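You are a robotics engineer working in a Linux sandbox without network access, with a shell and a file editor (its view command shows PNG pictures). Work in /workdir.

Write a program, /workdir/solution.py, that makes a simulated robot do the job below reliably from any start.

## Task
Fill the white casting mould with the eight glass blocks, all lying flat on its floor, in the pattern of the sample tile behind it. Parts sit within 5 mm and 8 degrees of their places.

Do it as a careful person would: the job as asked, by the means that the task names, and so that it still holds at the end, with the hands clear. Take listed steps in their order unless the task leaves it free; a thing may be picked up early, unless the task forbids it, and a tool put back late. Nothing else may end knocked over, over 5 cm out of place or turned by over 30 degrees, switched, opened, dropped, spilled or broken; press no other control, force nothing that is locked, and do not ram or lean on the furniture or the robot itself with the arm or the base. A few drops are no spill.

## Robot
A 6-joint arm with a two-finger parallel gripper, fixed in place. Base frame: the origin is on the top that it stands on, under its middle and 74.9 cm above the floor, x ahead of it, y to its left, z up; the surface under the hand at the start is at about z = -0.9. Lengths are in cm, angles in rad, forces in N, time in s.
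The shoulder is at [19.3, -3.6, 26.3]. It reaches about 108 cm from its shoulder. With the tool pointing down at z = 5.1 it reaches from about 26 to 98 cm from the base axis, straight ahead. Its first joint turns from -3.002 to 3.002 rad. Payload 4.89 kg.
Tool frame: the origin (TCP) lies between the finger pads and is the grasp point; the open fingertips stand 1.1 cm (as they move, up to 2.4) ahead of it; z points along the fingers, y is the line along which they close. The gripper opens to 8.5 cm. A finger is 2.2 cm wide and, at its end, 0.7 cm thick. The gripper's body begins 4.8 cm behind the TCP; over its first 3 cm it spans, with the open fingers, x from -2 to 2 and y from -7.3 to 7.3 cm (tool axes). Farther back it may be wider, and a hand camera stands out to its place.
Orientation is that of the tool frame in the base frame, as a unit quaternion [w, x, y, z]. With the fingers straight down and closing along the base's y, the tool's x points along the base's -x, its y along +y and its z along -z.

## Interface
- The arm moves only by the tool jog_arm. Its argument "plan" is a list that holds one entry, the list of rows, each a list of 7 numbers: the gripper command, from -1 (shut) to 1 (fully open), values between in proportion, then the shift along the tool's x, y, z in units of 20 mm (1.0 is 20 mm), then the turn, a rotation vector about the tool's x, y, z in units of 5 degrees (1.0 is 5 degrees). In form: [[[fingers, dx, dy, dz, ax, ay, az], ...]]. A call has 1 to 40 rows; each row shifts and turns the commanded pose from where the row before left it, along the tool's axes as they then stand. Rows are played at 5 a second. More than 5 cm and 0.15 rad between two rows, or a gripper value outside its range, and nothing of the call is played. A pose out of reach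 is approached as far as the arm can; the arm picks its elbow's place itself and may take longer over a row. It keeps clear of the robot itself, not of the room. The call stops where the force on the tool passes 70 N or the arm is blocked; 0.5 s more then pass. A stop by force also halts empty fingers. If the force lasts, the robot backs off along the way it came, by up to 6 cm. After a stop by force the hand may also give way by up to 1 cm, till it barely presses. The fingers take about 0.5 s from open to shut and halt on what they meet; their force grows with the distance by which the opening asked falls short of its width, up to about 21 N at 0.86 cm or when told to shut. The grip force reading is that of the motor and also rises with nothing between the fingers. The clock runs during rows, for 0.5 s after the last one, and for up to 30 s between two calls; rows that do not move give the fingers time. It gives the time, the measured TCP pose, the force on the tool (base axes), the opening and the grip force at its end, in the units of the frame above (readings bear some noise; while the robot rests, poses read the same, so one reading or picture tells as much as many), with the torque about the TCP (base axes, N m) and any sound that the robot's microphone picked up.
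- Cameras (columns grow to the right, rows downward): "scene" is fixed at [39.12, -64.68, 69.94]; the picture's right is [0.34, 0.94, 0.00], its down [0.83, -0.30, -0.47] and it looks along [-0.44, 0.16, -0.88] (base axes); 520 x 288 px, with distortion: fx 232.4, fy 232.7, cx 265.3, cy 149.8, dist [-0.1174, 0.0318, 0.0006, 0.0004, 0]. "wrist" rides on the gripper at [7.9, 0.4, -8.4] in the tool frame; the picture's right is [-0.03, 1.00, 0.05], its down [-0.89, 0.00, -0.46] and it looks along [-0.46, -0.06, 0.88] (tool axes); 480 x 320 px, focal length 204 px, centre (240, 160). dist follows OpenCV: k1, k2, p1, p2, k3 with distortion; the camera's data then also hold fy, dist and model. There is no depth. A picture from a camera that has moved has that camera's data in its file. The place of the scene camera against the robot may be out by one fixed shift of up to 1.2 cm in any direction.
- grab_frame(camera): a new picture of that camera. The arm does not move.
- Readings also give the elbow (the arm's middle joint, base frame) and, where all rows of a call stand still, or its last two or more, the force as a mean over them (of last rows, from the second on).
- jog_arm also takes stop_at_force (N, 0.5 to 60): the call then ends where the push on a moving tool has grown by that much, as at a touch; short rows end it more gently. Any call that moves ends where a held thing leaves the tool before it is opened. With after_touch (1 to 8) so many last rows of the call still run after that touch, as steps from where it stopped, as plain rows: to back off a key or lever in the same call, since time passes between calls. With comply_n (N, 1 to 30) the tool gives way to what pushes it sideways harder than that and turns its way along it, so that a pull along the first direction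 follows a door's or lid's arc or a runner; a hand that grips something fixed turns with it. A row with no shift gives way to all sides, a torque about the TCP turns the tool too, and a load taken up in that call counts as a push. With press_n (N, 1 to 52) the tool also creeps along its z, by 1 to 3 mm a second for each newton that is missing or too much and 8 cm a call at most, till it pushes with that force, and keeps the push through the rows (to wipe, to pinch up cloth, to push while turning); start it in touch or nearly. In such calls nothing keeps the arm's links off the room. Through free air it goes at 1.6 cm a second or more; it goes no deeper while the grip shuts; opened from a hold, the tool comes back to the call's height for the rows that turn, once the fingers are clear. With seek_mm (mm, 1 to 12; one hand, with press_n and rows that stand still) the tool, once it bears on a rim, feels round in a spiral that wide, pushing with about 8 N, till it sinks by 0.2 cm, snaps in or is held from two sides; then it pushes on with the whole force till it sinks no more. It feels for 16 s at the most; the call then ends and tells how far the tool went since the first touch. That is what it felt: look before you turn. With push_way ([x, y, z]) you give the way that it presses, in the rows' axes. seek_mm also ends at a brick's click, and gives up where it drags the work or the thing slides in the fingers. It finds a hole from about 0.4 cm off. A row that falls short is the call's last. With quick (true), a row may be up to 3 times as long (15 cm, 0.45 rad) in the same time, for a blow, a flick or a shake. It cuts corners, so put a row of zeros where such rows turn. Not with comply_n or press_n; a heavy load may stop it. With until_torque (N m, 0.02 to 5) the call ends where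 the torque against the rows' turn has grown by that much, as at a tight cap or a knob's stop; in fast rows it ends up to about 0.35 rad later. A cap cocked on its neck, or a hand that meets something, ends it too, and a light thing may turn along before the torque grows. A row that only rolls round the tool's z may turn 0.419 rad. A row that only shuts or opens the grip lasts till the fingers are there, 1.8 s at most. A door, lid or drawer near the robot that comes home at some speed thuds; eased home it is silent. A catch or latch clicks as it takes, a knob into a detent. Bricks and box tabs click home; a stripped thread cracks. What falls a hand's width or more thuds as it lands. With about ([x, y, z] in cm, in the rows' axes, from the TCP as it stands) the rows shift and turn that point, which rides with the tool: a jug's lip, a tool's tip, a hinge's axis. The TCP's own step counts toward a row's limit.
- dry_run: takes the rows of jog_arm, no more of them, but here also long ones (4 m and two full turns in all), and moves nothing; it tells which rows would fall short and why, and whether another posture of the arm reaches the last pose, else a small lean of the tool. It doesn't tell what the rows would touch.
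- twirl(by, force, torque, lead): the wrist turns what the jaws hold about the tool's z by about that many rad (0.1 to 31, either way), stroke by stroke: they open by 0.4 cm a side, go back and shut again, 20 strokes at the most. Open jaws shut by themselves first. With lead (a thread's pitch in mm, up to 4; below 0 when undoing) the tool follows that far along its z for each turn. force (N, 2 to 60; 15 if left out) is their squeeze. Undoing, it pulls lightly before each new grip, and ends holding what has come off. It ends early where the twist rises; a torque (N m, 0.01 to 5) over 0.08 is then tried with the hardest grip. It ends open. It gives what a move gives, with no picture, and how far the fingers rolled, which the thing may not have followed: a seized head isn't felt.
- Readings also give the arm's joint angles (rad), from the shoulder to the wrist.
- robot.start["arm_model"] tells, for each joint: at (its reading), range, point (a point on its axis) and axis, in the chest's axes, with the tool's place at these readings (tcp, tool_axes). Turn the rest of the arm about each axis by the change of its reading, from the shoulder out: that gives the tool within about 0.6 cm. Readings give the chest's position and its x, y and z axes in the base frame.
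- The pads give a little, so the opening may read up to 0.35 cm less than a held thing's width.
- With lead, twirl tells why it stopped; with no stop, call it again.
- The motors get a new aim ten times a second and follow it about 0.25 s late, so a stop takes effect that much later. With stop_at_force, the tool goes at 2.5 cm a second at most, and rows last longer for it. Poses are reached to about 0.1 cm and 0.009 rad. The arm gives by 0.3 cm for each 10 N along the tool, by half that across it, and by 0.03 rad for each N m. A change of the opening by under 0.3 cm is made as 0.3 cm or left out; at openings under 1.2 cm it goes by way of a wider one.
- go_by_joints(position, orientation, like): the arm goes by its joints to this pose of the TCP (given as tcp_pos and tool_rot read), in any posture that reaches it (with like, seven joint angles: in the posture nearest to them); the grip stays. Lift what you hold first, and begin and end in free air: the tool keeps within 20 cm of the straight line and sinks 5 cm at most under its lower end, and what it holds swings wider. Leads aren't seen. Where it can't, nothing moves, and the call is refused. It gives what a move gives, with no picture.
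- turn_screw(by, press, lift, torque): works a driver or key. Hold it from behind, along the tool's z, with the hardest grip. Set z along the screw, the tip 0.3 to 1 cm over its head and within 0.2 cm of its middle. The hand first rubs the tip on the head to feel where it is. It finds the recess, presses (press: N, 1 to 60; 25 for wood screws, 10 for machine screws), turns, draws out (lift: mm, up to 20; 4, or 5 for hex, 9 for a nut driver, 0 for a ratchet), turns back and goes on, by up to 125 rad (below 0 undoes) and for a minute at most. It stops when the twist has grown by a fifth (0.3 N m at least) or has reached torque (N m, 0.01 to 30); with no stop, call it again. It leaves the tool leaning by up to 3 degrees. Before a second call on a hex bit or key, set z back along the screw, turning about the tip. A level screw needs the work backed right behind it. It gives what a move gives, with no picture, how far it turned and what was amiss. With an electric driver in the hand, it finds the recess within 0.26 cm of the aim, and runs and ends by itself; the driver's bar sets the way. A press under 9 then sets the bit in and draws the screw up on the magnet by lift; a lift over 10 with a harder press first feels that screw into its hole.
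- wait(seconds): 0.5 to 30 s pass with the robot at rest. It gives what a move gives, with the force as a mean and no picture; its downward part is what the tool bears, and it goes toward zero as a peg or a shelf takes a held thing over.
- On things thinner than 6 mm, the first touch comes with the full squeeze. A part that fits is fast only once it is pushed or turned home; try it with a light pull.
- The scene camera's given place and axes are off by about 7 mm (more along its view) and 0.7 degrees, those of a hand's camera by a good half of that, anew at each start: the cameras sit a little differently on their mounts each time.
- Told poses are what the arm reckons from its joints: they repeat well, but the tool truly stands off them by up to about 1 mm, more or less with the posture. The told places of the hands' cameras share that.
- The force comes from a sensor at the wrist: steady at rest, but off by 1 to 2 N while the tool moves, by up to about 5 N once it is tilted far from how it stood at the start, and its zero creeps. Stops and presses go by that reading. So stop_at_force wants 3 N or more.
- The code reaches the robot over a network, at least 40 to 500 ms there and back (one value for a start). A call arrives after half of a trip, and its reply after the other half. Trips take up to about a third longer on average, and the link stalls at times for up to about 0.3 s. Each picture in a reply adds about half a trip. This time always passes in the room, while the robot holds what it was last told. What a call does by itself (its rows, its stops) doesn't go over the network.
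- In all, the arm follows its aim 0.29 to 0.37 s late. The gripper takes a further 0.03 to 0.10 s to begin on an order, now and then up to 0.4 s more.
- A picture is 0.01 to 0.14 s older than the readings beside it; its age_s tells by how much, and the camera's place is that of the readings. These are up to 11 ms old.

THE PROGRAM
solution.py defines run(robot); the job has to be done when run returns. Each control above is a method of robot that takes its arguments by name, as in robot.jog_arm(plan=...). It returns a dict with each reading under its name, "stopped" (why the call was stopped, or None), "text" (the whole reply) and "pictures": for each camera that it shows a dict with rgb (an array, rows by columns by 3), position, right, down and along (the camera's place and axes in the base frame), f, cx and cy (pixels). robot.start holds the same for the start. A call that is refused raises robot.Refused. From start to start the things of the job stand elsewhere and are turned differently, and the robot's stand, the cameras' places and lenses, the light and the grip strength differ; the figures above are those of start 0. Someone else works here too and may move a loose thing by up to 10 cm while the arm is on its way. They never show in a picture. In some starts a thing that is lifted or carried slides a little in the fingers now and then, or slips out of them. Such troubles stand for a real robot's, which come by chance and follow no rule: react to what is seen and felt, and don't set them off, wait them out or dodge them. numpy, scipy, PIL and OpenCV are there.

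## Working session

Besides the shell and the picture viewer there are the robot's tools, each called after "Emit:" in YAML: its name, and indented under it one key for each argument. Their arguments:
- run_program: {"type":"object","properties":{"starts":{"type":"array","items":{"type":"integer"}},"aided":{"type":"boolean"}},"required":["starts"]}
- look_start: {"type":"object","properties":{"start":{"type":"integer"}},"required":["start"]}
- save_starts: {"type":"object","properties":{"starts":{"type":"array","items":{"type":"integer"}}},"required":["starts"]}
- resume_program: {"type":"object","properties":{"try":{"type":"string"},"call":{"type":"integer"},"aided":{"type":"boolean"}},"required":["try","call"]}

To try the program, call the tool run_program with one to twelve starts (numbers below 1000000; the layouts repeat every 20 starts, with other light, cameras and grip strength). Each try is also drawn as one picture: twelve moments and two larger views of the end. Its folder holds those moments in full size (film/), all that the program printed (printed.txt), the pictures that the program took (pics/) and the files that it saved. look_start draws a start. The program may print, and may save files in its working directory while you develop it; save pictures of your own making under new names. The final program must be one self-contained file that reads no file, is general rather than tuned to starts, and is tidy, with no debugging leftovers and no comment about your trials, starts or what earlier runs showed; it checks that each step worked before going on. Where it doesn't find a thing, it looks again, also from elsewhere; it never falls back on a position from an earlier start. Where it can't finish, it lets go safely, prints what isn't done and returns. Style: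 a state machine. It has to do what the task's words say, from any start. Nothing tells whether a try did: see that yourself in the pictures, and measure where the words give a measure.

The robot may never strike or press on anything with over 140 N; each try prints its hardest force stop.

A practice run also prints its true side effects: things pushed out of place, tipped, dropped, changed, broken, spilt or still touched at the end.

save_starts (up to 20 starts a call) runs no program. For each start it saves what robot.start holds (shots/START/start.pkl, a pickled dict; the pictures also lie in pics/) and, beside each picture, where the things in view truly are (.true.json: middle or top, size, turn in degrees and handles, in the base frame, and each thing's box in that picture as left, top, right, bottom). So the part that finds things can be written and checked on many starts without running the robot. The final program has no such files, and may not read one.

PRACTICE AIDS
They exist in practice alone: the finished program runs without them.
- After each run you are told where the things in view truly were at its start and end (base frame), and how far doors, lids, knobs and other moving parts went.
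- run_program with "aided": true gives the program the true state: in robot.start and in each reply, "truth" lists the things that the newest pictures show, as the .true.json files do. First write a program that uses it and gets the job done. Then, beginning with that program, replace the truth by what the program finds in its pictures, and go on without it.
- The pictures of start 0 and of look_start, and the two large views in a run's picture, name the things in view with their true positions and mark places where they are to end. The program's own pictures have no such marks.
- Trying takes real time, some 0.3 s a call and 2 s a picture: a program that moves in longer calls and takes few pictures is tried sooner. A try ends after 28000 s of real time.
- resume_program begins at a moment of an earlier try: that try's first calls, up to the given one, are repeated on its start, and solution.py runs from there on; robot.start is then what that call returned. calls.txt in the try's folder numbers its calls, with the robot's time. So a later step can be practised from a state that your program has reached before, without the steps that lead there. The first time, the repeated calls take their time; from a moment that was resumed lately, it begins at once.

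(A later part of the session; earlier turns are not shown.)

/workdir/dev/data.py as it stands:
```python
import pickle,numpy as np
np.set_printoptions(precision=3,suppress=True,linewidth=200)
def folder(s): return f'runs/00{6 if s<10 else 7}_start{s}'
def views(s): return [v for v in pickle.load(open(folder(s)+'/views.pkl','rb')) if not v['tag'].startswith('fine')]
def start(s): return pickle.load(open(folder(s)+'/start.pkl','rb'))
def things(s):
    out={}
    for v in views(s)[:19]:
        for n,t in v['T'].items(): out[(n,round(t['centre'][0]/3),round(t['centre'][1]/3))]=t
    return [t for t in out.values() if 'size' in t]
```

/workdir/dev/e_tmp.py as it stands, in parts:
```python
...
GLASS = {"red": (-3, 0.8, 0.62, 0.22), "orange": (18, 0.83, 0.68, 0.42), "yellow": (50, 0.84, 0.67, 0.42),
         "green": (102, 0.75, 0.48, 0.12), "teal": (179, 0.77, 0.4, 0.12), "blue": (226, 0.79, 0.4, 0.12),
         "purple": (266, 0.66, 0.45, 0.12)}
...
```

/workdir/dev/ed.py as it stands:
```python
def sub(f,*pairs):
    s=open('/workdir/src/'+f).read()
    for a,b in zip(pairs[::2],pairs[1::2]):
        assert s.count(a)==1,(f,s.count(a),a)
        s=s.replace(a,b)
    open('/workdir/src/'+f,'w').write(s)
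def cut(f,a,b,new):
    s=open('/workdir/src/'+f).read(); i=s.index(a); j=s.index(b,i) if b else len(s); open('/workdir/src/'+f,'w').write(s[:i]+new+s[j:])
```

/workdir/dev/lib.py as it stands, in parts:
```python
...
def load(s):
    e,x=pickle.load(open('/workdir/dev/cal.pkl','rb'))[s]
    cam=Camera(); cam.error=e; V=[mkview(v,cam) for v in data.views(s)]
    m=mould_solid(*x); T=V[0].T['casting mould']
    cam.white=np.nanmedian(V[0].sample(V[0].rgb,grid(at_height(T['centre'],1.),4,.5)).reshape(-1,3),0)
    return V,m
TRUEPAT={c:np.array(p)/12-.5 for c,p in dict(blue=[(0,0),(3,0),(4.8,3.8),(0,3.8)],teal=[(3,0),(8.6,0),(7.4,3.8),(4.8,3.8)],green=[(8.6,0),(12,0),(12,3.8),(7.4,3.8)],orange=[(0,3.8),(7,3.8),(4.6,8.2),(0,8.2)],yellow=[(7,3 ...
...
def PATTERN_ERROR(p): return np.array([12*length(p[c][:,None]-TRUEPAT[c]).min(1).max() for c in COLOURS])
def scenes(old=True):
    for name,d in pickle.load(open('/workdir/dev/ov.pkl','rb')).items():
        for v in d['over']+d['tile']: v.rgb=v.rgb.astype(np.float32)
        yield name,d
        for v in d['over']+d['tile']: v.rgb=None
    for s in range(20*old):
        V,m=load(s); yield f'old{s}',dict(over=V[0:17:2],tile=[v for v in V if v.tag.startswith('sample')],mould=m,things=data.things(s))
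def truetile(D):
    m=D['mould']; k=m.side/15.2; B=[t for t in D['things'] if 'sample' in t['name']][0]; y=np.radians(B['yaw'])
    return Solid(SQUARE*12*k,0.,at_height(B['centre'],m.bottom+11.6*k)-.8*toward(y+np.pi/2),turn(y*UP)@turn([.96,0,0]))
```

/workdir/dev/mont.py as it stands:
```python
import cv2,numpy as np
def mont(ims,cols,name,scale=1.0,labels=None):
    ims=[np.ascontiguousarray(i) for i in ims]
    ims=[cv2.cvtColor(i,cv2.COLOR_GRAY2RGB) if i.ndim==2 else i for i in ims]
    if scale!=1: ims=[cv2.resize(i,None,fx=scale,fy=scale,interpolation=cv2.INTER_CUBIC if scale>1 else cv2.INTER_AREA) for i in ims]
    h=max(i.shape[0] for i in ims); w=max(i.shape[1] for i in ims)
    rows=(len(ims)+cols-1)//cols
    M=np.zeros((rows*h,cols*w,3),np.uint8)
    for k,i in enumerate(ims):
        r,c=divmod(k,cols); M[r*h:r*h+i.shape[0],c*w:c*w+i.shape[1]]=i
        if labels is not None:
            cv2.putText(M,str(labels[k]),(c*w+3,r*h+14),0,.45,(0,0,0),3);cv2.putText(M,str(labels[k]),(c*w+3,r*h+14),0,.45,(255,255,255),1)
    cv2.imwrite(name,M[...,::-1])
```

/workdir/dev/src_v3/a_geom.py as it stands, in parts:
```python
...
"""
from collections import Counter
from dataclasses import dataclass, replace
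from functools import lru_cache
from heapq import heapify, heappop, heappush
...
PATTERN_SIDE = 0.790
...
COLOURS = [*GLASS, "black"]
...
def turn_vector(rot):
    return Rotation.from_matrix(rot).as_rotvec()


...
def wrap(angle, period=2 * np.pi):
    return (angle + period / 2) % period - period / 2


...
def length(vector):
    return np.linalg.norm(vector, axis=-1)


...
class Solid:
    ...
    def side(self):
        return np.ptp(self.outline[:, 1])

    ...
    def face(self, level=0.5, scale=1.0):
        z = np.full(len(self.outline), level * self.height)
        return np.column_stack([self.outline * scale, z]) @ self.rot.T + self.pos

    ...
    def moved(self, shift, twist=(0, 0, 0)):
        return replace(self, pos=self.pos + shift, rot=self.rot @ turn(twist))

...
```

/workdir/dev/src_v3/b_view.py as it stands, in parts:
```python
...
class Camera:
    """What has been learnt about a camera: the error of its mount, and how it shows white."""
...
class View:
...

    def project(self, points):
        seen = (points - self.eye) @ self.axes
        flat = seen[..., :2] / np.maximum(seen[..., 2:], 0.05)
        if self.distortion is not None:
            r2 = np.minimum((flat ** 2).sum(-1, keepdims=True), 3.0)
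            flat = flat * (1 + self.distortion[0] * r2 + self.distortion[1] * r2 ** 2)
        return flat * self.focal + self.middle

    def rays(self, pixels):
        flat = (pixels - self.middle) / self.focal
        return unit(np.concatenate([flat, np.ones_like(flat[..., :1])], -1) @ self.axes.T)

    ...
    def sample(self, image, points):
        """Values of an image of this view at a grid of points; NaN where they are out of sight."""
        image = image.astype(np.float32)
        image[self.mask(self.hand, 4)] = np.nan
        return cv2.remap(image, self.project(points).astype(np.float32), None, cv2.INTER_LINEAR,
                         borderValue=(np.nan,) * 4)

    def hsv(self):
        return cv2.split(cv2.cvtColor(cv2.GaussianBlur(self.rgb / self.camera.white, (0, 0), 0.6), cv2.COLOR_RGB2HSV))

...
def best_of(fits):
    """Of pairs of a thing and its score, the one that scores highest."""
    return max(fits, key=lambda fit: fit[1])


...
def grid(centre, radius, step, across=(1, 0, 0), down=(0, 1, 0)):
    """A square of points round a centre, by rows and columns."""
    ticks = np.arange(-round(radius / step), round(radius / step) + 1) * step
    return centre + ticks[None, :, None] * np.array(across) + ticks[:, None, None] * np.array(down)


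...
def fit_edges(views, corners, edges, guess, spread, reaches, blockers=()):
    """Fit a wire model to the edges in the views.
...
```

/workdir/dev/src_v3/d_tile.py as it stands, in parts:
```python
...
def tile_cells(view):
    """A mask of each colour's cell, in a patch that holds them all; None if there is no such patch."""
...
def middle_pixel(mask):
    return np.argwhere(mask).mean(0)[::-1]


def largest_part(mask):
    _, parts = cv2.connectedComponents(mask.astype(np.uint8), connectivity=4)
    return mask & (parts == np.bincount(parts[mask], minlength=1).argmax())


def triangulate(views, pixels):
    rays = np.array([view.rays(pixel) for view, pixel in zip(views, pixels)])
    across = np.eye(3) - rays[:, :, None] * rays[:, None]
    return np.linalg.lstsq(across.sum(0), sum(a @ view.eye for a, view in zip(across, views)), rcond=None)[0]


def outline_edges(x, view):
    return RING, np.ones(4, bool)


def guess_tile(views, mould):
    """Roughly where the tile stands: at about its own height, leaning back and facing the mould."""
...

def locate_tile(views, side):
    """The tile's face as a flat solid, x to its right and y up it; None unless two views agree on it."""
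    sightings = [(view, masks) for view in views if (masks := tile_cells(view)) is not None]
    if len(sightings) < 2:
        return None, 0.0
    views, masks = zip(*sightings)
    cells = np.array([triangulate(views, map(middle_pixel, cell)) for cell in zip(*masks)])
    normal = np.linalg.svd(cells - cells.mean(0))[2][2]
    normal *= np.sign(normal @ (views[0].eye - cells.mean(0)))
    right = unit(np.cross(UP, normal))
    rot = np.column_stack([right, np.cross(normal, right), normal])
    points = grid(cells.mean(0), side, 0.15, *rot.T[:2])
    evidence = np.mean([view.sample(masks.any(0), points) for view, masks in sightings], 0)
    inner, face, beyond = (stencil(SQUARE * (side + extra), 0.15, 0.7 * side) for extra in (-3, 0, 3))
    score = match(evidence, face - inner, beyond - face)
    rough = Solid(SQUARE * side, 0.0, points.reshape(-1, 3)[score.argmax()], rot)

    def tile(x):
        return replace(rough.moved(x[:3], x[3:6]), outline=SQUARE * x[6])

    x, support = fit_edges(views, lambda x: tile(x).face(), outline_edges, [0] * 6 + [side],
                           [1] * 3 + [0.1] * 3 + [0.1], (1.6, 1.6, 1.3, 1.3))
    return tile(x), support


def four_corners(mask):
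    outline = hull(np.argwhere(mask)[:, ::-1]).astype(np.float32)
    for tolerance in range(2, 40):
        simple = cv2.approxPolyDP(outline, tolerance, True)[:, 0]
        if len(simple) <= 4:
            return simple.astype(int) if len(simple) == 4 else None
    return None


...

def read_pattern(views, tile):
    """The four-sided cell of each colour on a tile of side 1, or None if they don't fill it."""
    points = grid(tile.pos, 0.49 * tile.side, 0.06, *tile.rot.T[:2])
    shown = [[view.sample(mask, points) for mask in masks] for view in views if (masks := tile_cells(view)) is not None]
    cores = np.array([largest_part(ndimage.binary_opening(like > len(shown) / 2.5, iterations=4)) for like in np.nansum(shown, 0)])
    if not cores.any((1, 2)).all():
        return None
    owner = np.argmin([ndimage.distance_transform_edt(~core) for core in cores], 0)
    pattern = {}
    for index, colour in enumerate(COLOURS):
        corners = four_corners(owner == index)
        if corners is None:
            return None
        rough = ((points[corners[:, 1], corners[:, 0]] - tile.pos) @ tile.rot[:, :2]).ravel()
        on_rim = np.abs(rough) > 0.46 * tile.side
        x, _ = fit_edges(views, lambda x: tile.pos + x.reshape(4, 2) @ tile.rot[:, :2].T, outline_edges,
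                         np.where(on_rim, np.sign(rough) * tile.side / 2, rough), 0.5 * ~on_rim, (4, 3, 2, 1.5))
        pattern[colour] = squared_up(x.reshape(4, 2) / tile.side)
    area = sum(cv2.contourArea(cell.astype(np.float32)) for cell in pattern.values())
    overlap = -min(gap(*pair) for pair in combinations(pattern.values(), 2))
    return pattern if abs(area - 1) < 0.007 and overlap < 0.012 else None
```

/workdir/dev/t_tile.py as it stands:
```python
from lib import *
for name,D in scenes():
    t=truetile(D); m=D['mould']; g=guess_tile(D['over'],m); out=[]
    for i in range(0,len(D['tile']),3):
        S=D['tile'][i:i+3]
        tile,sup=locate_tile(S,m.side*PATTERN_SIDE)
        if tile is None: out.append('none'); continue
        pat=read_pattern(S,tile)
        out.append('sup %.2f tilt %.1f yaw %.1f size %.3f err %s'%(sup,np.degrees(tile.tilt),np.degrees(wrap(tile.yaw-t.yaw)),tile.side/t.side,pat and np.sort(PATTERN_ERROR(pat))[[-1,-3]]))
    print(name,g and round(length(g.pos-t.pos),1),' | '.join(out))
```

```bash
cd /workdir/dev && sed -i "s#'/workdir/src/'+f#'/workdir/src/'+f.removesuffix('.py')+'.py'#g" ed.py && python e_tmp.py && cat >> lib.py <<'E'
Camera.hues,Camera.saturations=np.transpose(list(GLASS.values()))[:2]
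E
time python t_tile.py
```

```text
011_start1 1.4 sup 0.99 tilt 54.6 yaw -0.2 size 1.009 err [0.12 0.05] | sup 1.00 tilt 54.9 yaw 0.1 size 1.006 err [0.12 0.05]
011_start4 1.2 sup 0.99 tilt 53.3 yaw -0.2 size 1.008 err [0.19 0.11] | sup 1.00 tilt 53.9 yaw 0.1 size 1.007 err [0.1 0.1]
012_start6 1.5 sup 0.99 tilt 54.6 yaw -0.3 size 1.011 err [0.13 0.07] | sup 1.00 tilt 54.8 yaw -0.3 size 1.009 err [0.13 0.06] | sup 0.81 tilt 55.4 yaw -0.4 size 1.012 err [0.11 0.06]
012_start2 1.3 sup 0.98 tilt 54.1 yaw -0.6 size 1.004 err [0.12 0.1 ] | sup 0.97 tilt 54.1 yaw -0.6 size 1.004 err [0.11 0.1 ] | sup 0.79 tilt 55.4 yaw 0.0 size 0.996 err [0.16 0.09]
012_start7 0.7 sup 1.00 tilt 53.5 yaw -0.0 size 1.013 err [0.14 0.12] | sup 1.00 tilt 54.4 yaw 0.0 size 1.012 err [0.12 0.08]
012_start9 1.6 sup 0.97 tilt 54.7 yaw -0.7 size 0.998 err [0.07 0.06] | sup 1.00 tilt 54.7 yaw -0.1 size 0.995 err [0.05 0.03]
012_start3 1.6 sup 1.00 tilt 54.6 yaw 0.8 size 0.979 err [0.1  0.06] | sup 0.99 tilt 54.6 yaw 1.0 size 0.982 err [0.1  0.05]
012_start0 1.6 sup 0.75 tilt 56.6 yaw 2.0 size 0.998 err [0.35 0.35] | sup 1.00 tilt 54.7 yaw 0.6 size 0.986 err [0.13 0.06] | sup 1.00 tilt 52.1 yaw 0.5 size 0.989 err [0.21 0.19]
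012_start5 1.6 sup 0.88 tilt 55.4 yaw 0.3 size 0.996 err [0.18 0.06] | sup 1.00 tilt 55.1 yaw 0.5 size 0.995 err [0.16 0.09]
012_start8 0.8 sup 0.24 tilt 99.7 yaw -49.3 size 0.999 err None | sup 1.00 tilt 54.4 yaw -0.1 size 0.991 err [0.06 0.05]
013_start12 0.9 sup 0.88 tilt 55.2 yaw 0.5 size 1.003 err [0.04 0.04] | sup 1.00 tilt 54.3 yaw 0.5 size 1.001 err [0.11 0.08]
013_start15 1.4 sup 0.85 tilt 54.5 yaw 0.8 size 0.999 err [0.11 0.1 ] | sup 1.00 tilt 55.0 yaw 0.9 size 0.996 err [0.09 0.07]
013_start16 1.8 sup 0.85 tilt 51.3 yaw 5.5 size 1.006 err None | sup 0.99 tilt 54.2 yaw 0.7 size 0.992 err [0.18 0.15]
013_start14 1.3 sup 1.00 tilt 53.3 yaw -0.3 size 1.005 err [0.15 0.13]
013_start10 1.0 sup 0.97 tilt 53.9 yaw -0.4 size 0.995 err [0.15 0.12]
013_start18 1.8 sup 0.99 tilt 54.1 yaw -0.2 size 1.001 err [0.15 0.08]
013_start13 1.4 sup 1.00 tilt 54.0 yaw 0.4 size 0.985 err [0.18 0.13]
013_start19 1.4 sup 1.00 tilt 53.9 yaw -0.2 size 0.997 err [0.13 0.13]
013_start17 0.6 sup 1.00 tilt 53.8 yaw -0.1 size 1.006 err [0.16 0.11]
013_start11 0.9 sup 0.97 tilt 53.4 yaw -0.0 size 0.998 err [0.18 0.17] | sup 1.00 tilt 54.4 yaw -0.1 size 0.992 err [0.2  0.17]
015_start23 1.6 sup 0.99 tilt 54.1 yaw 0.7 size 1.004 err [0.09 0.07]
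015_start35 1.4 sup 0.90 tilt 55.1 yaw 0.4 size 1.007 err [0.14 0.06] | sup 0.98 tilt 55.0 yaw 0.6 size 1.003 err [0.12 0.05] | sup 0.96 tilt 55.2 yaw 0.7 size 1.009 err [0.11 0.09] | sup 0.81 tilt 55.1 yaw 0.4 size 1.009 err [0.13 0.06] | sup 0.90 tilt 54.8 yaw 0.9 size 1.007 err [0.16 0.07] | none
015_start21 1.2 sup 0.96 tilt 53.6 yaw -0.2 size 1.000 err [0.17 0.15] | sup 1.00 tilt 54.6 yaw 0.0 size 0.997 err [0.17 0.15]
015_start28 1.5 sup 0.40 tilt 98.2 yaw -47.6 size 1.000 err None | sup 1.00 tilt 54.6 yaw 0.0 size 0.997 err [0.15 0.06]
015_start22 0.4 sup 0.97 tilt 55.5 yaw -0.1 size 1.000 err None | sup 0.99 tilt 54.3 yaw -0.0 size 1.003 err [0.13 0.1 ]
015_start29 1.6 sup 0.91 tilt 54.7 yaw -0.7 size 1.005 err [0.07 0.06] | sup 1.00 tilt 55.0 yaw -0.1 size 0.999 err [0.04 0.04]Traceback (most recent call last):
  File "/workdir/dev/t_tile.py", line 2, in <module>
    for name,D in scenes():
                  ~~~~~~^^
  File "/workdir/dev/lib.py", line 77, in scenes
    V,m=load(s); yield f'old{s}',dict(over=V[0:17:2],tile=[v for v in V if v.tag.startswith('sample')],mould=m,things=data.things(s))
        ~~~~^^^
  File "/workdir/dev/lib.py", line 21, in load
    cam=Camera(); cam.error=e; V=[mkview(v,cam) for v in data.views(s)]
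                                                         ~~~~~~~~~~^^^
  File "/workdir/dev/data.py", line 4, in views
    def views(s): return [v for v in pickle.load(open(folder(s)+'/views.pkl','rb')) if not v['tag'].startswith('fine')]
                                                 ~~~~^^^^^^^^^^^^^^^^^^^^^^^^^^^^^
FileNotFoundError: [Errno 2] No such file or directory: 'runs/006_start0/views.pkl'

real	0m34.211s
user	0m34.056s
sys	0m2.090s
```

```bash
cd /workdir && cat > dev/t.py <<'E'
from lib import *
R=[]
for name,D in scenes():
    t=truetile(D); m=D['mould']; out=[]
    fits=[locate_tile(D['tile'][i:i+3],m.side*PATTERN_SIDE) for i in range(0,len(D['tile']),3)]
    tile,sup=best_of(fits)
    for v in D['tile'][:9]:
        off=(v.eye-tile.pos)@tile.rot
        if np.abs(off[:2]).max()>0.75*tile.side: continue
        x,s=fit_edges([v],lambda x:tile.moved(x[:3],x[3:]).face(),outline_edges,[0]*6,[1]*3+[.1]*3,(1.6,1.6,1.3,1.3))
        p=read_pattern([v],tile.moved(x[:3],x[3:]))
        e=np.nan if p is None else PATTERN_ERROR(p).max()
        out.append('(%d %d %d) %.2f %.2f'%(*off,s,e)); R.append([*off,s,e])
    print(name,'%.2f'%sup,' | '.join(out))
R=np.array(R); 
for lim in (4,5,6,9):
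    e=R[np.abs(R[:,:2]).max(1)<lim,4]; print(lim,len(e),np.isnan(e).sum(),np.nanpercentile(e,[50,90,100]))
E
python dev/t.py
```

```text
011_start1 1.00 (-8 7 31) 0.98 0.15 | (-1 5 33) 1.00 0.13 | (-7 5 32) 1.00 0.11 | (0 6 32) 1.00 0.22 | (6 6 32) 1.00 0.14
011_start4 1.00 (-7 6 33) 1.00 0.20 | (0 5 35) 1.00 0.22 | (-7 5 34) 1.00 0.13 | (0 5 34) 1.00 0.17 | (6 5 34) 1.00 0.08
012_start6 1.00 (-5 6 31) 1.00 0.13 | (1 5 33) 1.00 0.16 | (-5 6 31) 1.00 0.16 | (1 5 32) 1.00 0.14 | (2 8 28) 0.92 0.11
012_start2 0.98 (0 5 36) 1.00 0.14 | (6 6 34) 1.00 0.20 | (0 5 36) 1.00 0.18 | (6 6 34) 1.00 0.14
012_start7 1.00 (-7 6 34) 1.00 0.16 | (0 5 35) 1.00 0.15 | (-6 5 35) 1.00 0.17 | (0 5 35) 1.00 0.13 | (7 5 35) 1.00 nan
012_start9 1.00 (2 5 32) 1.00 0.09 | (8 7 30) 1.00 0.04 | (-7 5 32) 1.00 0.05 | (0 5 32) 1.00 0.07 | (6 5 32) 1.00 0.07
012_start3 1.00 (-4 5 32) 1.00 0.11 | (2 5 33) 1.00 0.11 | (-4 5 32) 1.00 0.12 | (2 5 33) 1.00 0.06
012_start0 1.00 (7 5 36) 1.00 0.11 | (-1 5 36) 1.00 0.15 | (5 5 36) 1.00 0.15
012_start5 1.00 (6 6 34) 1.00 0.14 | (-7 6 35) 1.00 0.20 | (0 5 35) 1.00 0.17 | (6 6 35) 1.00 0.17
012_start8 1.00 (0 4 34) 1.00 0.13 | (7 5 32) 1.00 0.11 | (-8 5 32) 1.00 0.05 | (-1 4 33) 1.00 0.08 | (6 4 33) 1.00 0.06
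013_start12 1.00 (6 5 33) 1.00 0.14 | (-7 5 33) 1.00 0.13 | (0 5 33) 1.00 0.14 | (6 5 33) 1.00 0.08
013_start15 1.00 (-5 6 33) 1.00 0.10 | (-7 6 34) 1.00 0.09 | (0 6 34) 1.00 nan | (6 6 34) 1.00 0.08
013_start16 0.99 (7 6 32) 1.00 0.12 | (-4 5 34) 1.00 0.24 | (1 5 34) 0.98 0.19
013_start14 1.00 (-5 5 33) 1.00 0.19 | (1 6 33) 1.00 0.13 | (8 6 32) 1.00 0.22
013_start10 0.97 (1 5 35) 1.00 0.15 | (7 6 33) 1.00 0.14
013_start18 0.99 (-4 5 31) 1.00 0.06 | (2 6 30) 1.00 0.13
013_start13 1.00 (-8 6 33) 1.00 0.22 | (-1 5 33) 1.00 0.28 | (5 5 33) 1.00 0.16
013_start19 1.00 (-2 6 33) 1.00 0.16 | (3 6 34) 1.00 0.14
013_start17 1.00 (-6 6 32) 1.00 0.17 | (0 6 32) 1.00 0.18 | (7 6 31) 1.00 0.13
013_start11 1.00 (-3 6 34) 1.00 0.13 | (-7 5 34) 1.00 0.23 | (0 5 34) 1.00 0.16
015_start23 0.99 (-4 6 30) 1.00 0.13 | (2 6 31) 1.00 0.05
015_start35 0.98 (-5 6 32) 1.00 0.17 | (-7 6 33) 1.00 0.14 | (0 6 33) 1.00 0.18 | (-7 2 39) 1.00 0.12
015_start21 1.00 (-8 7 30) 1.00 0.19 | (-1 5 32) 1.00 0.15 | (-7 5 33) 1.00 0.22 | (0 5 33) 1.00 0.18 | (6 5 33) 1.00 0.14
015_start28 1.00 (0 6 31) 1.00 0.20 | (6 7 30) 1.00 0.14 | (-7 5 32) 1.00 0.19 | (0 5 32) 1.00 0.18 | (6 5 32) 1.00 0.13
015_start22 0.99 (-1 6 35) 0.98 0.19 | (5 7 34) 0.97 0.18 | (-7 6 35) 1.00 0.12 | (0 6 35) 0.98 0.12 | (6 6 35) 1.00 0.09
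015_start29 1.00 (1 6 31) 1.00 0.06 | (7 7 29) 1.00 0.06 | (-7 5 31) 1.00 0.05 | (0 5 31) 1.00 0.08 | (6 5 31) 1.00 0.07
old0 0.19 
old1 0.98 (0 2 27) 1.00 0.10
old2 0.88 (0 4 29) 1.00 0.16
old3 0.98 (0 7 29) 0.98 0.17 | (0 1 29) 1.00 0.10
old4 0.85 (0 3 28) 1.00 0.20
old5 0.97 (7 2 31) 1.00 0.17
old6 0.95 (0 3 26) 1.00 0.12
old7 0.88 (0 4 28) 1.00 0.13
old8 0.99 (0 7 29) 0.98 0.15 | (0 1 28) 1.00 0.10
old9 0.97 (1 9 28) 0.92 0.13 | (1 2 27) 1.00 0.06
old10 0.95 (0 3 29) 1.00 0.12
old11 0.98 (0 3 29) 1.00 0.11
old12 0.99 (0 8 29) 0.95 0.14 | (0 2 28) 1.00 0.17
old13 0.91 (0 3 29) 1.00 0.16
old14 0.92 (0 3 28) 1.00 0.16
old15 0.86 (0 8 29) 0.72 0.33 | (0 2 28) 1.00 0.10
old16 0.91 (0 3 28) 1.00 0.11
old17 0.93 (0 7 28) 0.86 0.23 | (0 1 27) 1.00 0.15
old18 1.00 (0 7 29) 1.00 0.20 | (0 0 28) 1.00 0.16
old19 0.95 (0 3 29) 1.00 0.13
4 16 0 [0.12 0.17 0.2 ]
5 20 0 [0.12 0.16 0.2 ]
6 51 0 [0.14 0.19 0.28]
9 125 2 [0.14 0.2  0.33]
```

```bash
cd /workdir && cat > dev/mkt.py <<'E'
from lib import *
R=[]
for name,D in scenes():
    m=D['mould']
    tile,sup=best_of([locate_tile(D['tile'][i:i+3],m.side*PATTERN_SIDE) for i in range(0,len(D['tile']),3)])
    if sup<.7: continue
    v=min(D['tile'],key=lambda v:length(((v.eye-tile.pos)@tile.rot)[:2]))
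    import copy
    R.append((name,copy.copy(v),tile))
pickle.dump(R,open('dev/front.pkl','wb'))
E
python dev/mkt.py; cat > dev/t.py <<'E'
from lib import *
E=[];ims=[]
for name,v,tile in pickle.load(open('dev/front.pkl','rb')):
    x,s=fit_edges([v],lambda x:tile.moved(x[:3],x[3:]).face(),outline_edges,[0]*6,[1]*3+[.1]*3,(1.6,1.6,1.3,1.3))
    t=tile.moved(x[:3],x[3:]); p=read_pattern([v],t)
    if p is None: continue
    E.append([12*(p[c][length(p[c][:,None]-TRUEPAT[c]).argmin(0)]-TRUEPAT[c]) for c in COLOURS])
    if PATTERN_ERROR(p).max()>.185 and len(ims)<4:
        c=np.round(v.project(t.pos)).astype(int); im=cv2.resize(v.rgb[c[1]-45:c[1]+45,c[0]-45:c[0]+45].astype(np.uint8),None,fx=8,fy=8,interpolation=cv2.INTER_NEAREST)
        for k in COLOURS:
            P=(v.project(t.pos+p[k]*t.side@t.rot[:,:2].T)-c+45.5)*8-.5
            cv2.polylines(im,[np.round(P*16).astype(np.int32)],True,(255,255,255),1,cv2.LINE_AA,4)
        ims.append(im); print(name,np.array(E[-1]).reshape(8,8))
E=np.array(E)
for i,c in enumerate(COLOURS): print(c,E[:,i].mean(0).ravel(),E[:,i].std(0).ravel())
mont(ims,2,'v/a.png')
E
python dev/t.py
```

```text
011_start1 [[ 0.01  0.01 -0.04  0.01 -0.05 -0.   -0.01 -0.  ]
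 [ 0.    0.02  0.    0.02  0.02 -0.02  0.   -0.02]
 [ 0.    0.01  0.    0.01  0.    0.    0.01  0.  ]
 [-0.21  0.    0.    0.    0.    0.01  0.07  0.01]
 [ 0.01  0.   -0.22  0.    0.07 -0.01  0.04 -0.01]
 [ 0.    0.    0.01  0.    0.05  0.02  0.    0.02]
 [ 0.   -0.02  0.01 -0.02 -0.01  0.    0.    0.  ]
 [-0.04 -0.    0.   -0.    0.    0.   -0.05  0.  ]]
011_start4 [[ 0.01 -0.01 -0.04 -0.01 -0.04  0.    0.01  0.  ]
 [ 0.   -0.03  0.02 -0.03  0.03 -0.06  0.   -0.06]
 [-0.01  0.02  0.    0.02  0.   -0.    0.   -0.  ]
 [ 0.11  0.    0.    0.    0.    0.02 -0.22  0.02]
 [ 0.08  0.   -0.18  0.   -0.11 -0.04 -0.01 -0.04]
 [ 0.    0.    0.08  0.   -0.   -0.02  0.   -0.02]
 [ 0.   -0.05  0.03 -0.05  0.    0.    0.    0.  ]
 [-0.03  0.01  0.    0.01  0.    0.   -0.04  0.  ]]
013_start16 [[ 0.   -0.04 -0.05 -0.04 -0.05  0.01 -0.09  0.01]
 [ 0.   -0.02 -0.01 -0.02  0.03 -0.09  0.   -0.09]
 [-0.01 -0.03  0.   -0.03  0.   -0.05  0.01 -0.05]
 [-0.19  0.    0.    0.    0.   -0.02  0.06 -0.02]
 [ 0.07  0.   -0.12  0.   -0.14 -0.03  0.02 -0.03]
 [ 0.    0.    0.07  0.    0.02 -0.03  0.   -0.03]
 [ 0.   -0.08  0.02 -0.08 -0.09  0.    0.    0.  ]
 [-0.05 -0.04  0.   -0.04  0.    0.   -0.06  0.  ]]
013_start13 [[-0.01 -0.07 -0.04 -0.07 -0.09  0.   -0.12  0.  ]
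 [ 0.   -0.02 -0.01 -0.02  0.01 -0.09  0.   -0.09]
 [ 0.   -0.03  0.   -0.03  0.   -0.06 -0.01 -0.06]
 [ 0.13  0.    0.    0.    0.   -0.03 -0.27 -0.03]
 [ 0.05  0.    0.13  0.   -0.28 -0.04  0.05 -0.04]
 [ 0.    0.    0.05  0.    0.06 -0.03  0.   -0.03]
 [ 0.   -0.09 -0.01 -0.09 -0.12  0.    0.    0.  ]
 [-0.04 -0.05  0.   -0.05  0.    0.   -0.09  0.  ]]
red [ 0.03 -0.01 -0.03 -0.01 -0.04 -0.   -0.   -0.  ] [0.03 0.03 0.02 0.03 0.03 0.01 0.06 0.01]
orange [ 0.   -0.    0.02 -0.    0.05 -0.04  0.   -0.04] [0.   0.02 0.02 0.02 0.02 0.03 0.   0.03]
yellow [ 0.01  0.01  0.    0.01  0.   -0.01  0.03 -0.01] [0.02 0.03 0.   0.03 0.   0.03 0.03 0.03]
green [-0.08  0.    0.    0.    0.    0.01 -0.08  0.01] [0.09 0.   0.   0.   0.   0.03 0.08 0.03]
teal [ 0.06  0.   -0.08  0.   -0.1  -0.    0.05 -0.  ] [0.04 0.   0.09 0.   0.06 0.03 0.04 0.03]
blue [ 0.    0.    0.06  0.    0.05 -0.    0.   -0.  ] [0.   0.   0.04 0.   0.03 0.02 0.   0.02]
purple [ 0.   -0.04  0.04 -0.04 -0.01  0.    0.    0.  ] [0.   0.03 0.03 0.03 0.05 0.   0.   0.  ]
black [-0.02 -0.01  0.   -0.01  0.    0.   -0.04  0.  ] [0.02 0.03 0.   0.03 0.   0.   0.03 0.  ]
```

View /workdir/v/a.png

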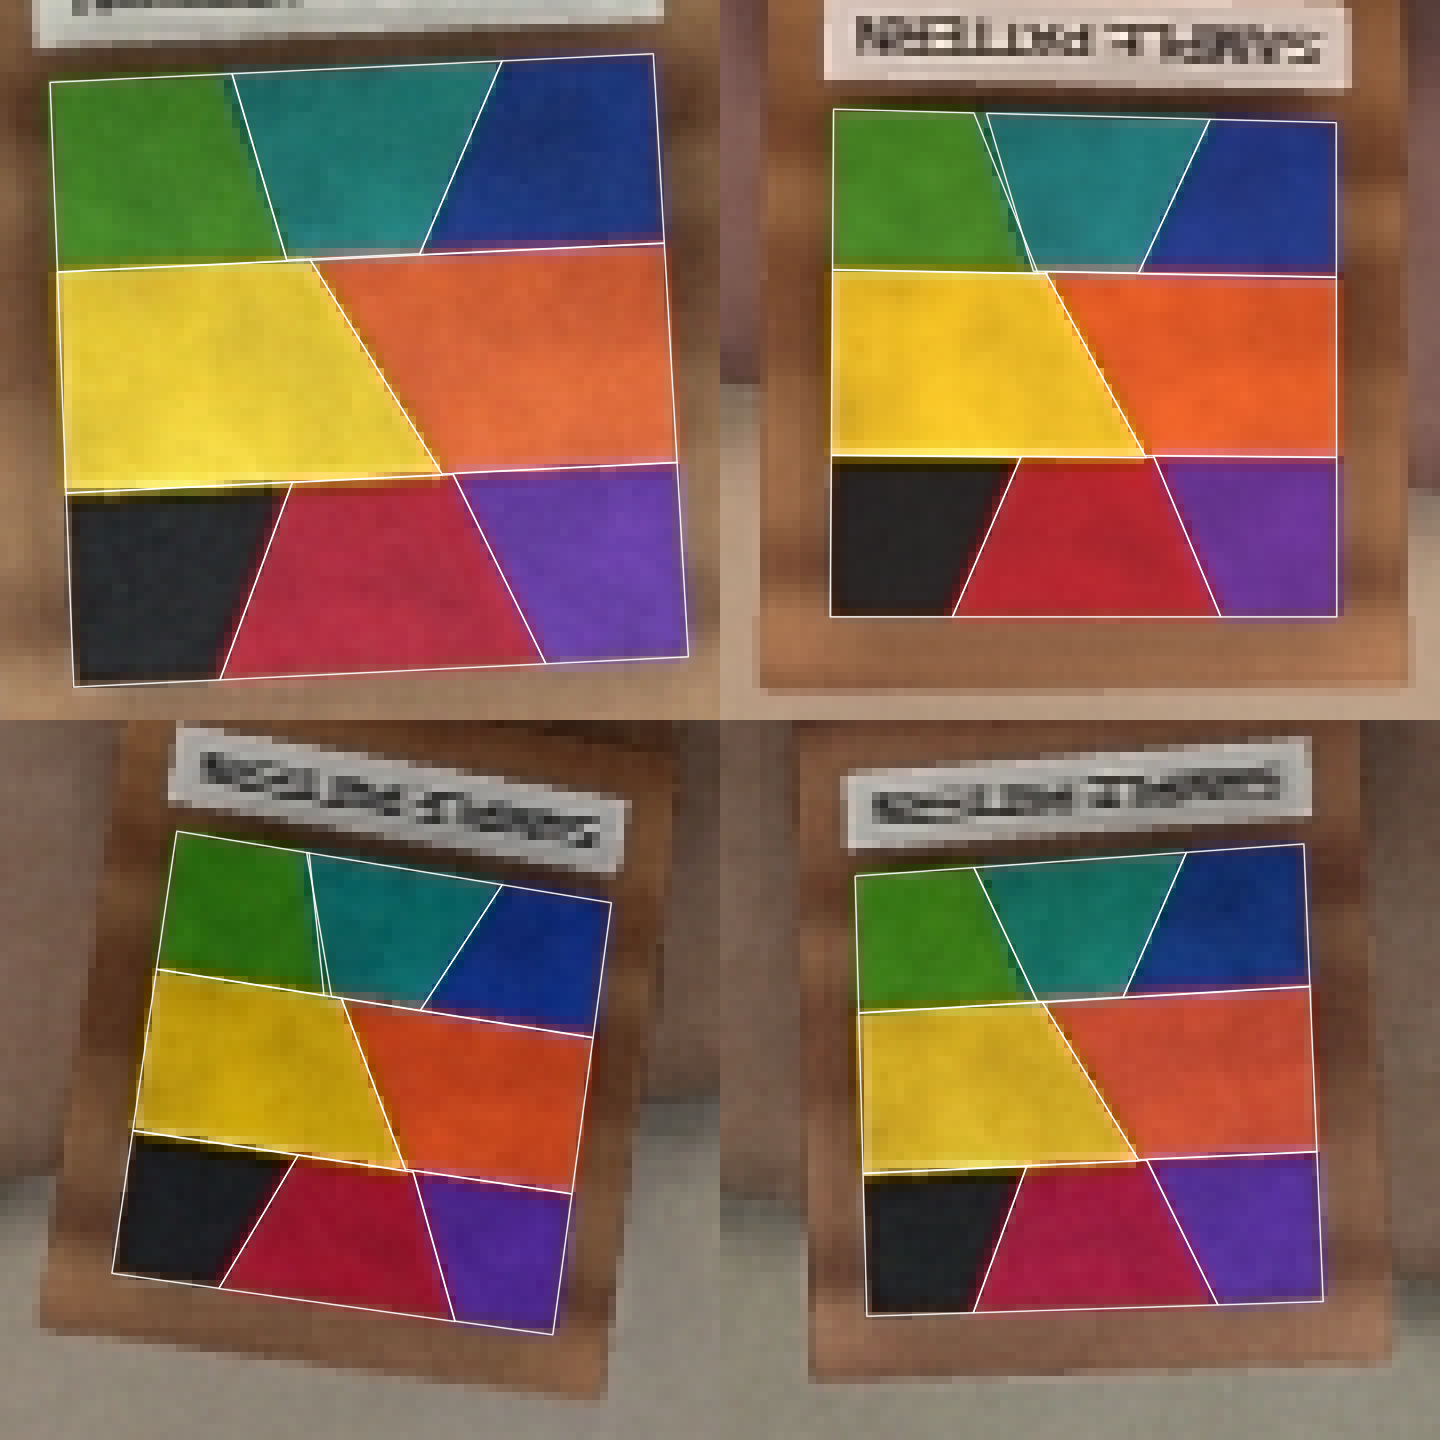

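```bash
cd /workdir && cat > dev/t.py <<'E'
from lib import *
import copy
F=pickle.load(open('dev/front.pkl','rb'))
def soft(v,s,g=2):
    w=copy.copy(v)
    if s: w.rgb=cv2.GaussianBlur(v.rgb**g,(0,0),s)**(1/g)
    return w
for s0,s1,g in [(0,0,2),(0,.8,2),(0,1.2,2),(0,1.6,2),(.6,1.2,2),(.9,.9,2),(0,1,1),(.7,.7,1),(.7,.7,2)]:
  E=[];W=[]
  for name,v,tile in F:
    x,s=fit_edges([soft(v,s0,g)],lambda x:tile.moved(x[:3],x[3:]).face(),outline_edges,[0]*6,[1]*3+[.1]*3,(1.6,1.6,1.3,1.3))
    t=tile.moved(x[:3],x[3:]); p=read_pattern([soft(v,s1,g)],t)
    if p is None: continue
    E.append(PATTERN_ERROR(p)); W.append(max(abs(np.ptp(p[c][:,1])-np.ptp(TRUEPAT[c][:,1]))*12 for c in p))
  E=np.array(E); print(s0,s1,g,len(E),E.mean(0),np.percentile(E.max(1),[50,90,100]),np.percentile(W,[50,90,100]))
E
python dev/t.py
```

```text
0 0 2 44 [0.07 0.07 0.05 0.13 0.13 0.07 0.07 0.05] [0.14 0.19 0.28] [0.05 0.09 0.1 ]
0 0.8 2 43 [0.06 0.07 0.05 0.07 0.09 0.07 0.06 0.04] [0.1  0.14 0.17] [0.05 0.08 0.1 ]
0 1.2 2 42 [0.06 0.07 0.05 0.05 0.08 0.06 0.05 0.04] [0.1  0.13 0.23] [0.05 0.09 0.14]
0 1.6 2 30 [0.08 0.08 0.06 0.06 0.08 0.07 0.06 0.08] [0.11 0.14 0.21] [0.09 0.12 0.16]
0.6 1.2 2 42 [0.06 0.07 0.05 0.05 0.08 0.06 0.06 0.05] [0.1  0.13 0.2 ] [0.05 0.09 0.13]
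0.9 0.9 2 43 [0.07 0.07 0.05 0.07 0.09 0.07 0.07 0.05] [0.1  0.14 0.17] [0.06 0.09 0.13]
0 1 1 42 [0.09 0.11 0.09 0.11 0.13 0.11 0.08 0.09] [0.15 0.18 0.25] [0.08 0.12 0.15]
0.7 0.7 1 43 [0.09 0.1  0.07 0.12 0.13 0.1  0.09 0.08] [0.14 0.19 0.23] [0.07 0.11 0.14]
0.7 0.7 2 43 [0.07 0.07 0.05 0.09 0.1  0.07 0.07 0.05] [0.11 0.15 0.2 ] [0.05 0.09 0.15]
```

```bash
cd /workdir/dev && cat > e_tmp.py <<'E'
from ed import *
sub('a_geom','from collections import Counter\n','from collections import Counter\nfrom copy import copy\n')
sub('b_view','''    def project(self, points):''','''    def softened(self, image):
        """This view with a slightly blurred image in place of its picture."""
        view = copy(self)
        view.rgb = np.sqrt(cv2.GaussianBlur(image.astype(np.float32) ** 2, (0, 0), 0.9))
        return view

    def project(self, points):''')
cut('d_tile','def triangulate','def outline_edges','''def learn_colours(view):
    """Note how the camera shows each colour of glass, from a view of the tile."""
    shades = np.dstack(view.hsv())
    shades[..., 0] = wrap(shades[..., 0] - 140, 360) + 140
    medians = [np.median(shades[mask], 0) for mask in tile_cells(view)[:len(GLASS)]]
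    view.camera.hues, view.camera.saturations, _ = np.transpose(medians)


''')
cut('d_tile','def locate_tile','def four_corners','''def fit_tile(view, guess):
    """The tile's face as a flat solid, x to its right and y up it, and how much of its outline shows."""
    cells = tile_cells(view)
    if cells is None:
        return guess, 0.0
    patch = ndimage.binary_closing(cells.any(0), iterations=4)
    tile = replace(guess, pos=view.eye + length(guess.pos - view.eye) * view.rays(middle_pixel(patch)))
    for shown, reaches in ((view.softened(np.dstack([255 * patch] * 3)), (14, 8, 4, 2)), (view, (1.6, 1.6, 1.3))):
        x, support = fit_edges([shown], lambda x: tile.moved(x[:3], x[3:]).face(), outline_edges, np.zeros(6),
                               [3] * 3 + [0.2] * 3, reaches)
        tile = tile.moved(x[:3], x[3:])
    return tile, support


''')
cut('d_tile','def read_pattern','    owner =','''def read_pattern(view, tile):
    """The four-sided cell of each colour on a tile of side 1, or None if they don't fill it."""
    points = grid(tile.pos, 0.49 * tile.side, 0.06, *tile.rot.T[:2])
    cores = [ndimage.binary_opening(view.sample(mask, points) > 0.5, iterations=4) for mask in tile_cells(view)]
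    if not np.any(cores, (1, 2)).all():
        return None
''')
sub('d_tile','edt(~core)','edt(~largest_part(core))','''        x, _ = fit_edges(views, lambda x: tile.pos + x.reshape(4, 2) @ tile.rot[:, :2].T, outline_edges,
                         np.where(on_rim, np.sign(rough) * tile.side / 2, rough), 0.5 * ~on_rim, (4, 3, 2, 1.5))''',
'''        rough[on_rim] = np.sign(rough[on_rim]) * tile.side / 2
        x, _ = fit_edges([view.softened(view.rgb)], lambda x: tile.pos + x.reshape(4, 2) @ tile.rot[:, :2].T,
                         outline_edges, rough, 0.5 * ~on_rim, (4, 3, 2, 1.5))''')
E
python e_tmp.py; cd ..; cat > dev/t_tile.py <<'E'
from lib import *
R=[]
for name,D in scenes():
    t=truetile(D); m=D['mould']; g=guess_tile(D['over'],m); out=[]
    for v in D['tile'][:9]:
        tile,sup=fit_tile(v,g); off=(v.eye-tile.pos)@tile.rot
        if sup<.7: out.append('sup %.2f'%sup); continue
        pat=read_pattern(v,tile) if np.abs(off[:2]).max()<7 else 0
        e=np.nan if pat is None else PATTERN_ERROR(pat).max() if pat else 0
        r=[np.abs(off[:2]).max(),sup,length(tile.pos-t.pos),np.degrees(length(turn_vector(tile.rot@t.rot.T))),e]; R.append(r)
        if r[2]>1.5 or r[3]>5 or not e<.16: out.append('%s %s'%(off.round(),np.array(r[1:])))
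    if out: print(name,g and round(length(g.pos-t.pos),1),' | '.join(out))
R=np.array(R); R=R[R[:,0]<7]; print(len(R),np.isnan(R[:,4]).sum(),np.nanpercentile(R,[0,50,90,100],axis=0))
E
python dev/t_tile.py
```

```text
011_start4 1.2 [ 0.  5. 35.] [1.   0.03 2.05 0.17]
012_start5 1.6 [18. 10. 27.] [0.97 1.95 0.24 0.  ]
013_start12 0.9 [16. 11. 28.] [0.75 0.62 5.09 0.  ]
013_start15 1.4 [ 0.  6. 34.] [1.   0.24 0.9   nan]
015_start21 1.2 [ 1.  6. 33.] [1.   0.23 2.43 0.17]
old15 1.0 [ 1.  3. 29.] [1.   0.32 1.58  nan]
87 2 [[1.55 0.98 0.03 0.09 0.04]
 [5.98 1.   0.2  0.84 0.09]
 [6.72 1.   0.49 1.52 0.13]
 [6.94 1.   0.72 2.82 0.17]]
```

```bash
cd /workdir; cat > dev/t.py <<'E'
from lib import *
import lib,inspect
src=open('src/d_tile.py').read().replace("    return pattern if abs","    print(round(area,4),round(overlap,4),PATTERN_ERROR(pattern).max().round(2),end=' | ')\n    return pattern if abs").replace("        if corners is None:\n","        if corners is None:\n            print('corners',colour); cv2.imwrite('v/a.png',owner*30)\n")
exec(src,lib.__dict__)
for name,v,tile in pickle.load(open('dev/front.pkl','rb')):
    t,s=fit_tile(v,tile)
    if lib.read_pattern(v,t) is None: print(name,'NONE')
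E
python dev/t.py
```

```text
0.998 0.002 0.05 | 1.0009 0.002 0.1 | 0.9998 0.0025 0.09 | 0.9976 0.001 0.14 | 1.0016 0.0035 0.12 | 1.0001 0.0025 0.08 | 0.9993 0.0006 0.04 | 0.9996 0.003 0.12 | 0.9981 0.0057 0.13 | 0.9986 0.0017 0.12 | 0.9995 0.0024 0.17 | 0.9946 0.0022 0.13 | 0.9963 0.0033 0.12 | 0.9988 0.0009 0.09 | 0.9969 0.0007 0.13 | 0.9973 0.001 0.08 | 0.9985 0.001 0.1 | 0.9973 0.001 0.1 | 0.9997 0.0014 0.09 | 1.0008 0.0057 0.15 | 0.9994 0.0006 0.06 | 0.9982 0.0014 0.08 | 0.9959 0.0011 0.14 | 0.9987 0.0018 0.1 | 0.9992 0.0016 0.11 | 0.9978 0.0009 0.08 | 0.9995 0.0009 0.05 | 0.9998 0.0016 0.09 | 0.9992 0.0012 0.07 | 0.9996 0.0012 0.08 | 0.9996 0.0058 0.13 | 0.9988 0.0006 0.07 | 0.9986 0.0011 0.07 | 0.9983 0.0009 0.08 | 0.9976 0.0007 0.03 | 0.999 0.0042 0.13 | 0.9998 0.0037 0.11 | 0.9985 0.001 0.11 | 0.9982 0.0035 0.1 | 0.9992 0.0008 0.08 | 0.9956 0.0054 0.1 | 0.999 0.0017 0.09 | 0.9997 0.0037 0.11 | 0.998 0.002 0.07 | 0.9986 0.0005 0.09 | 
```

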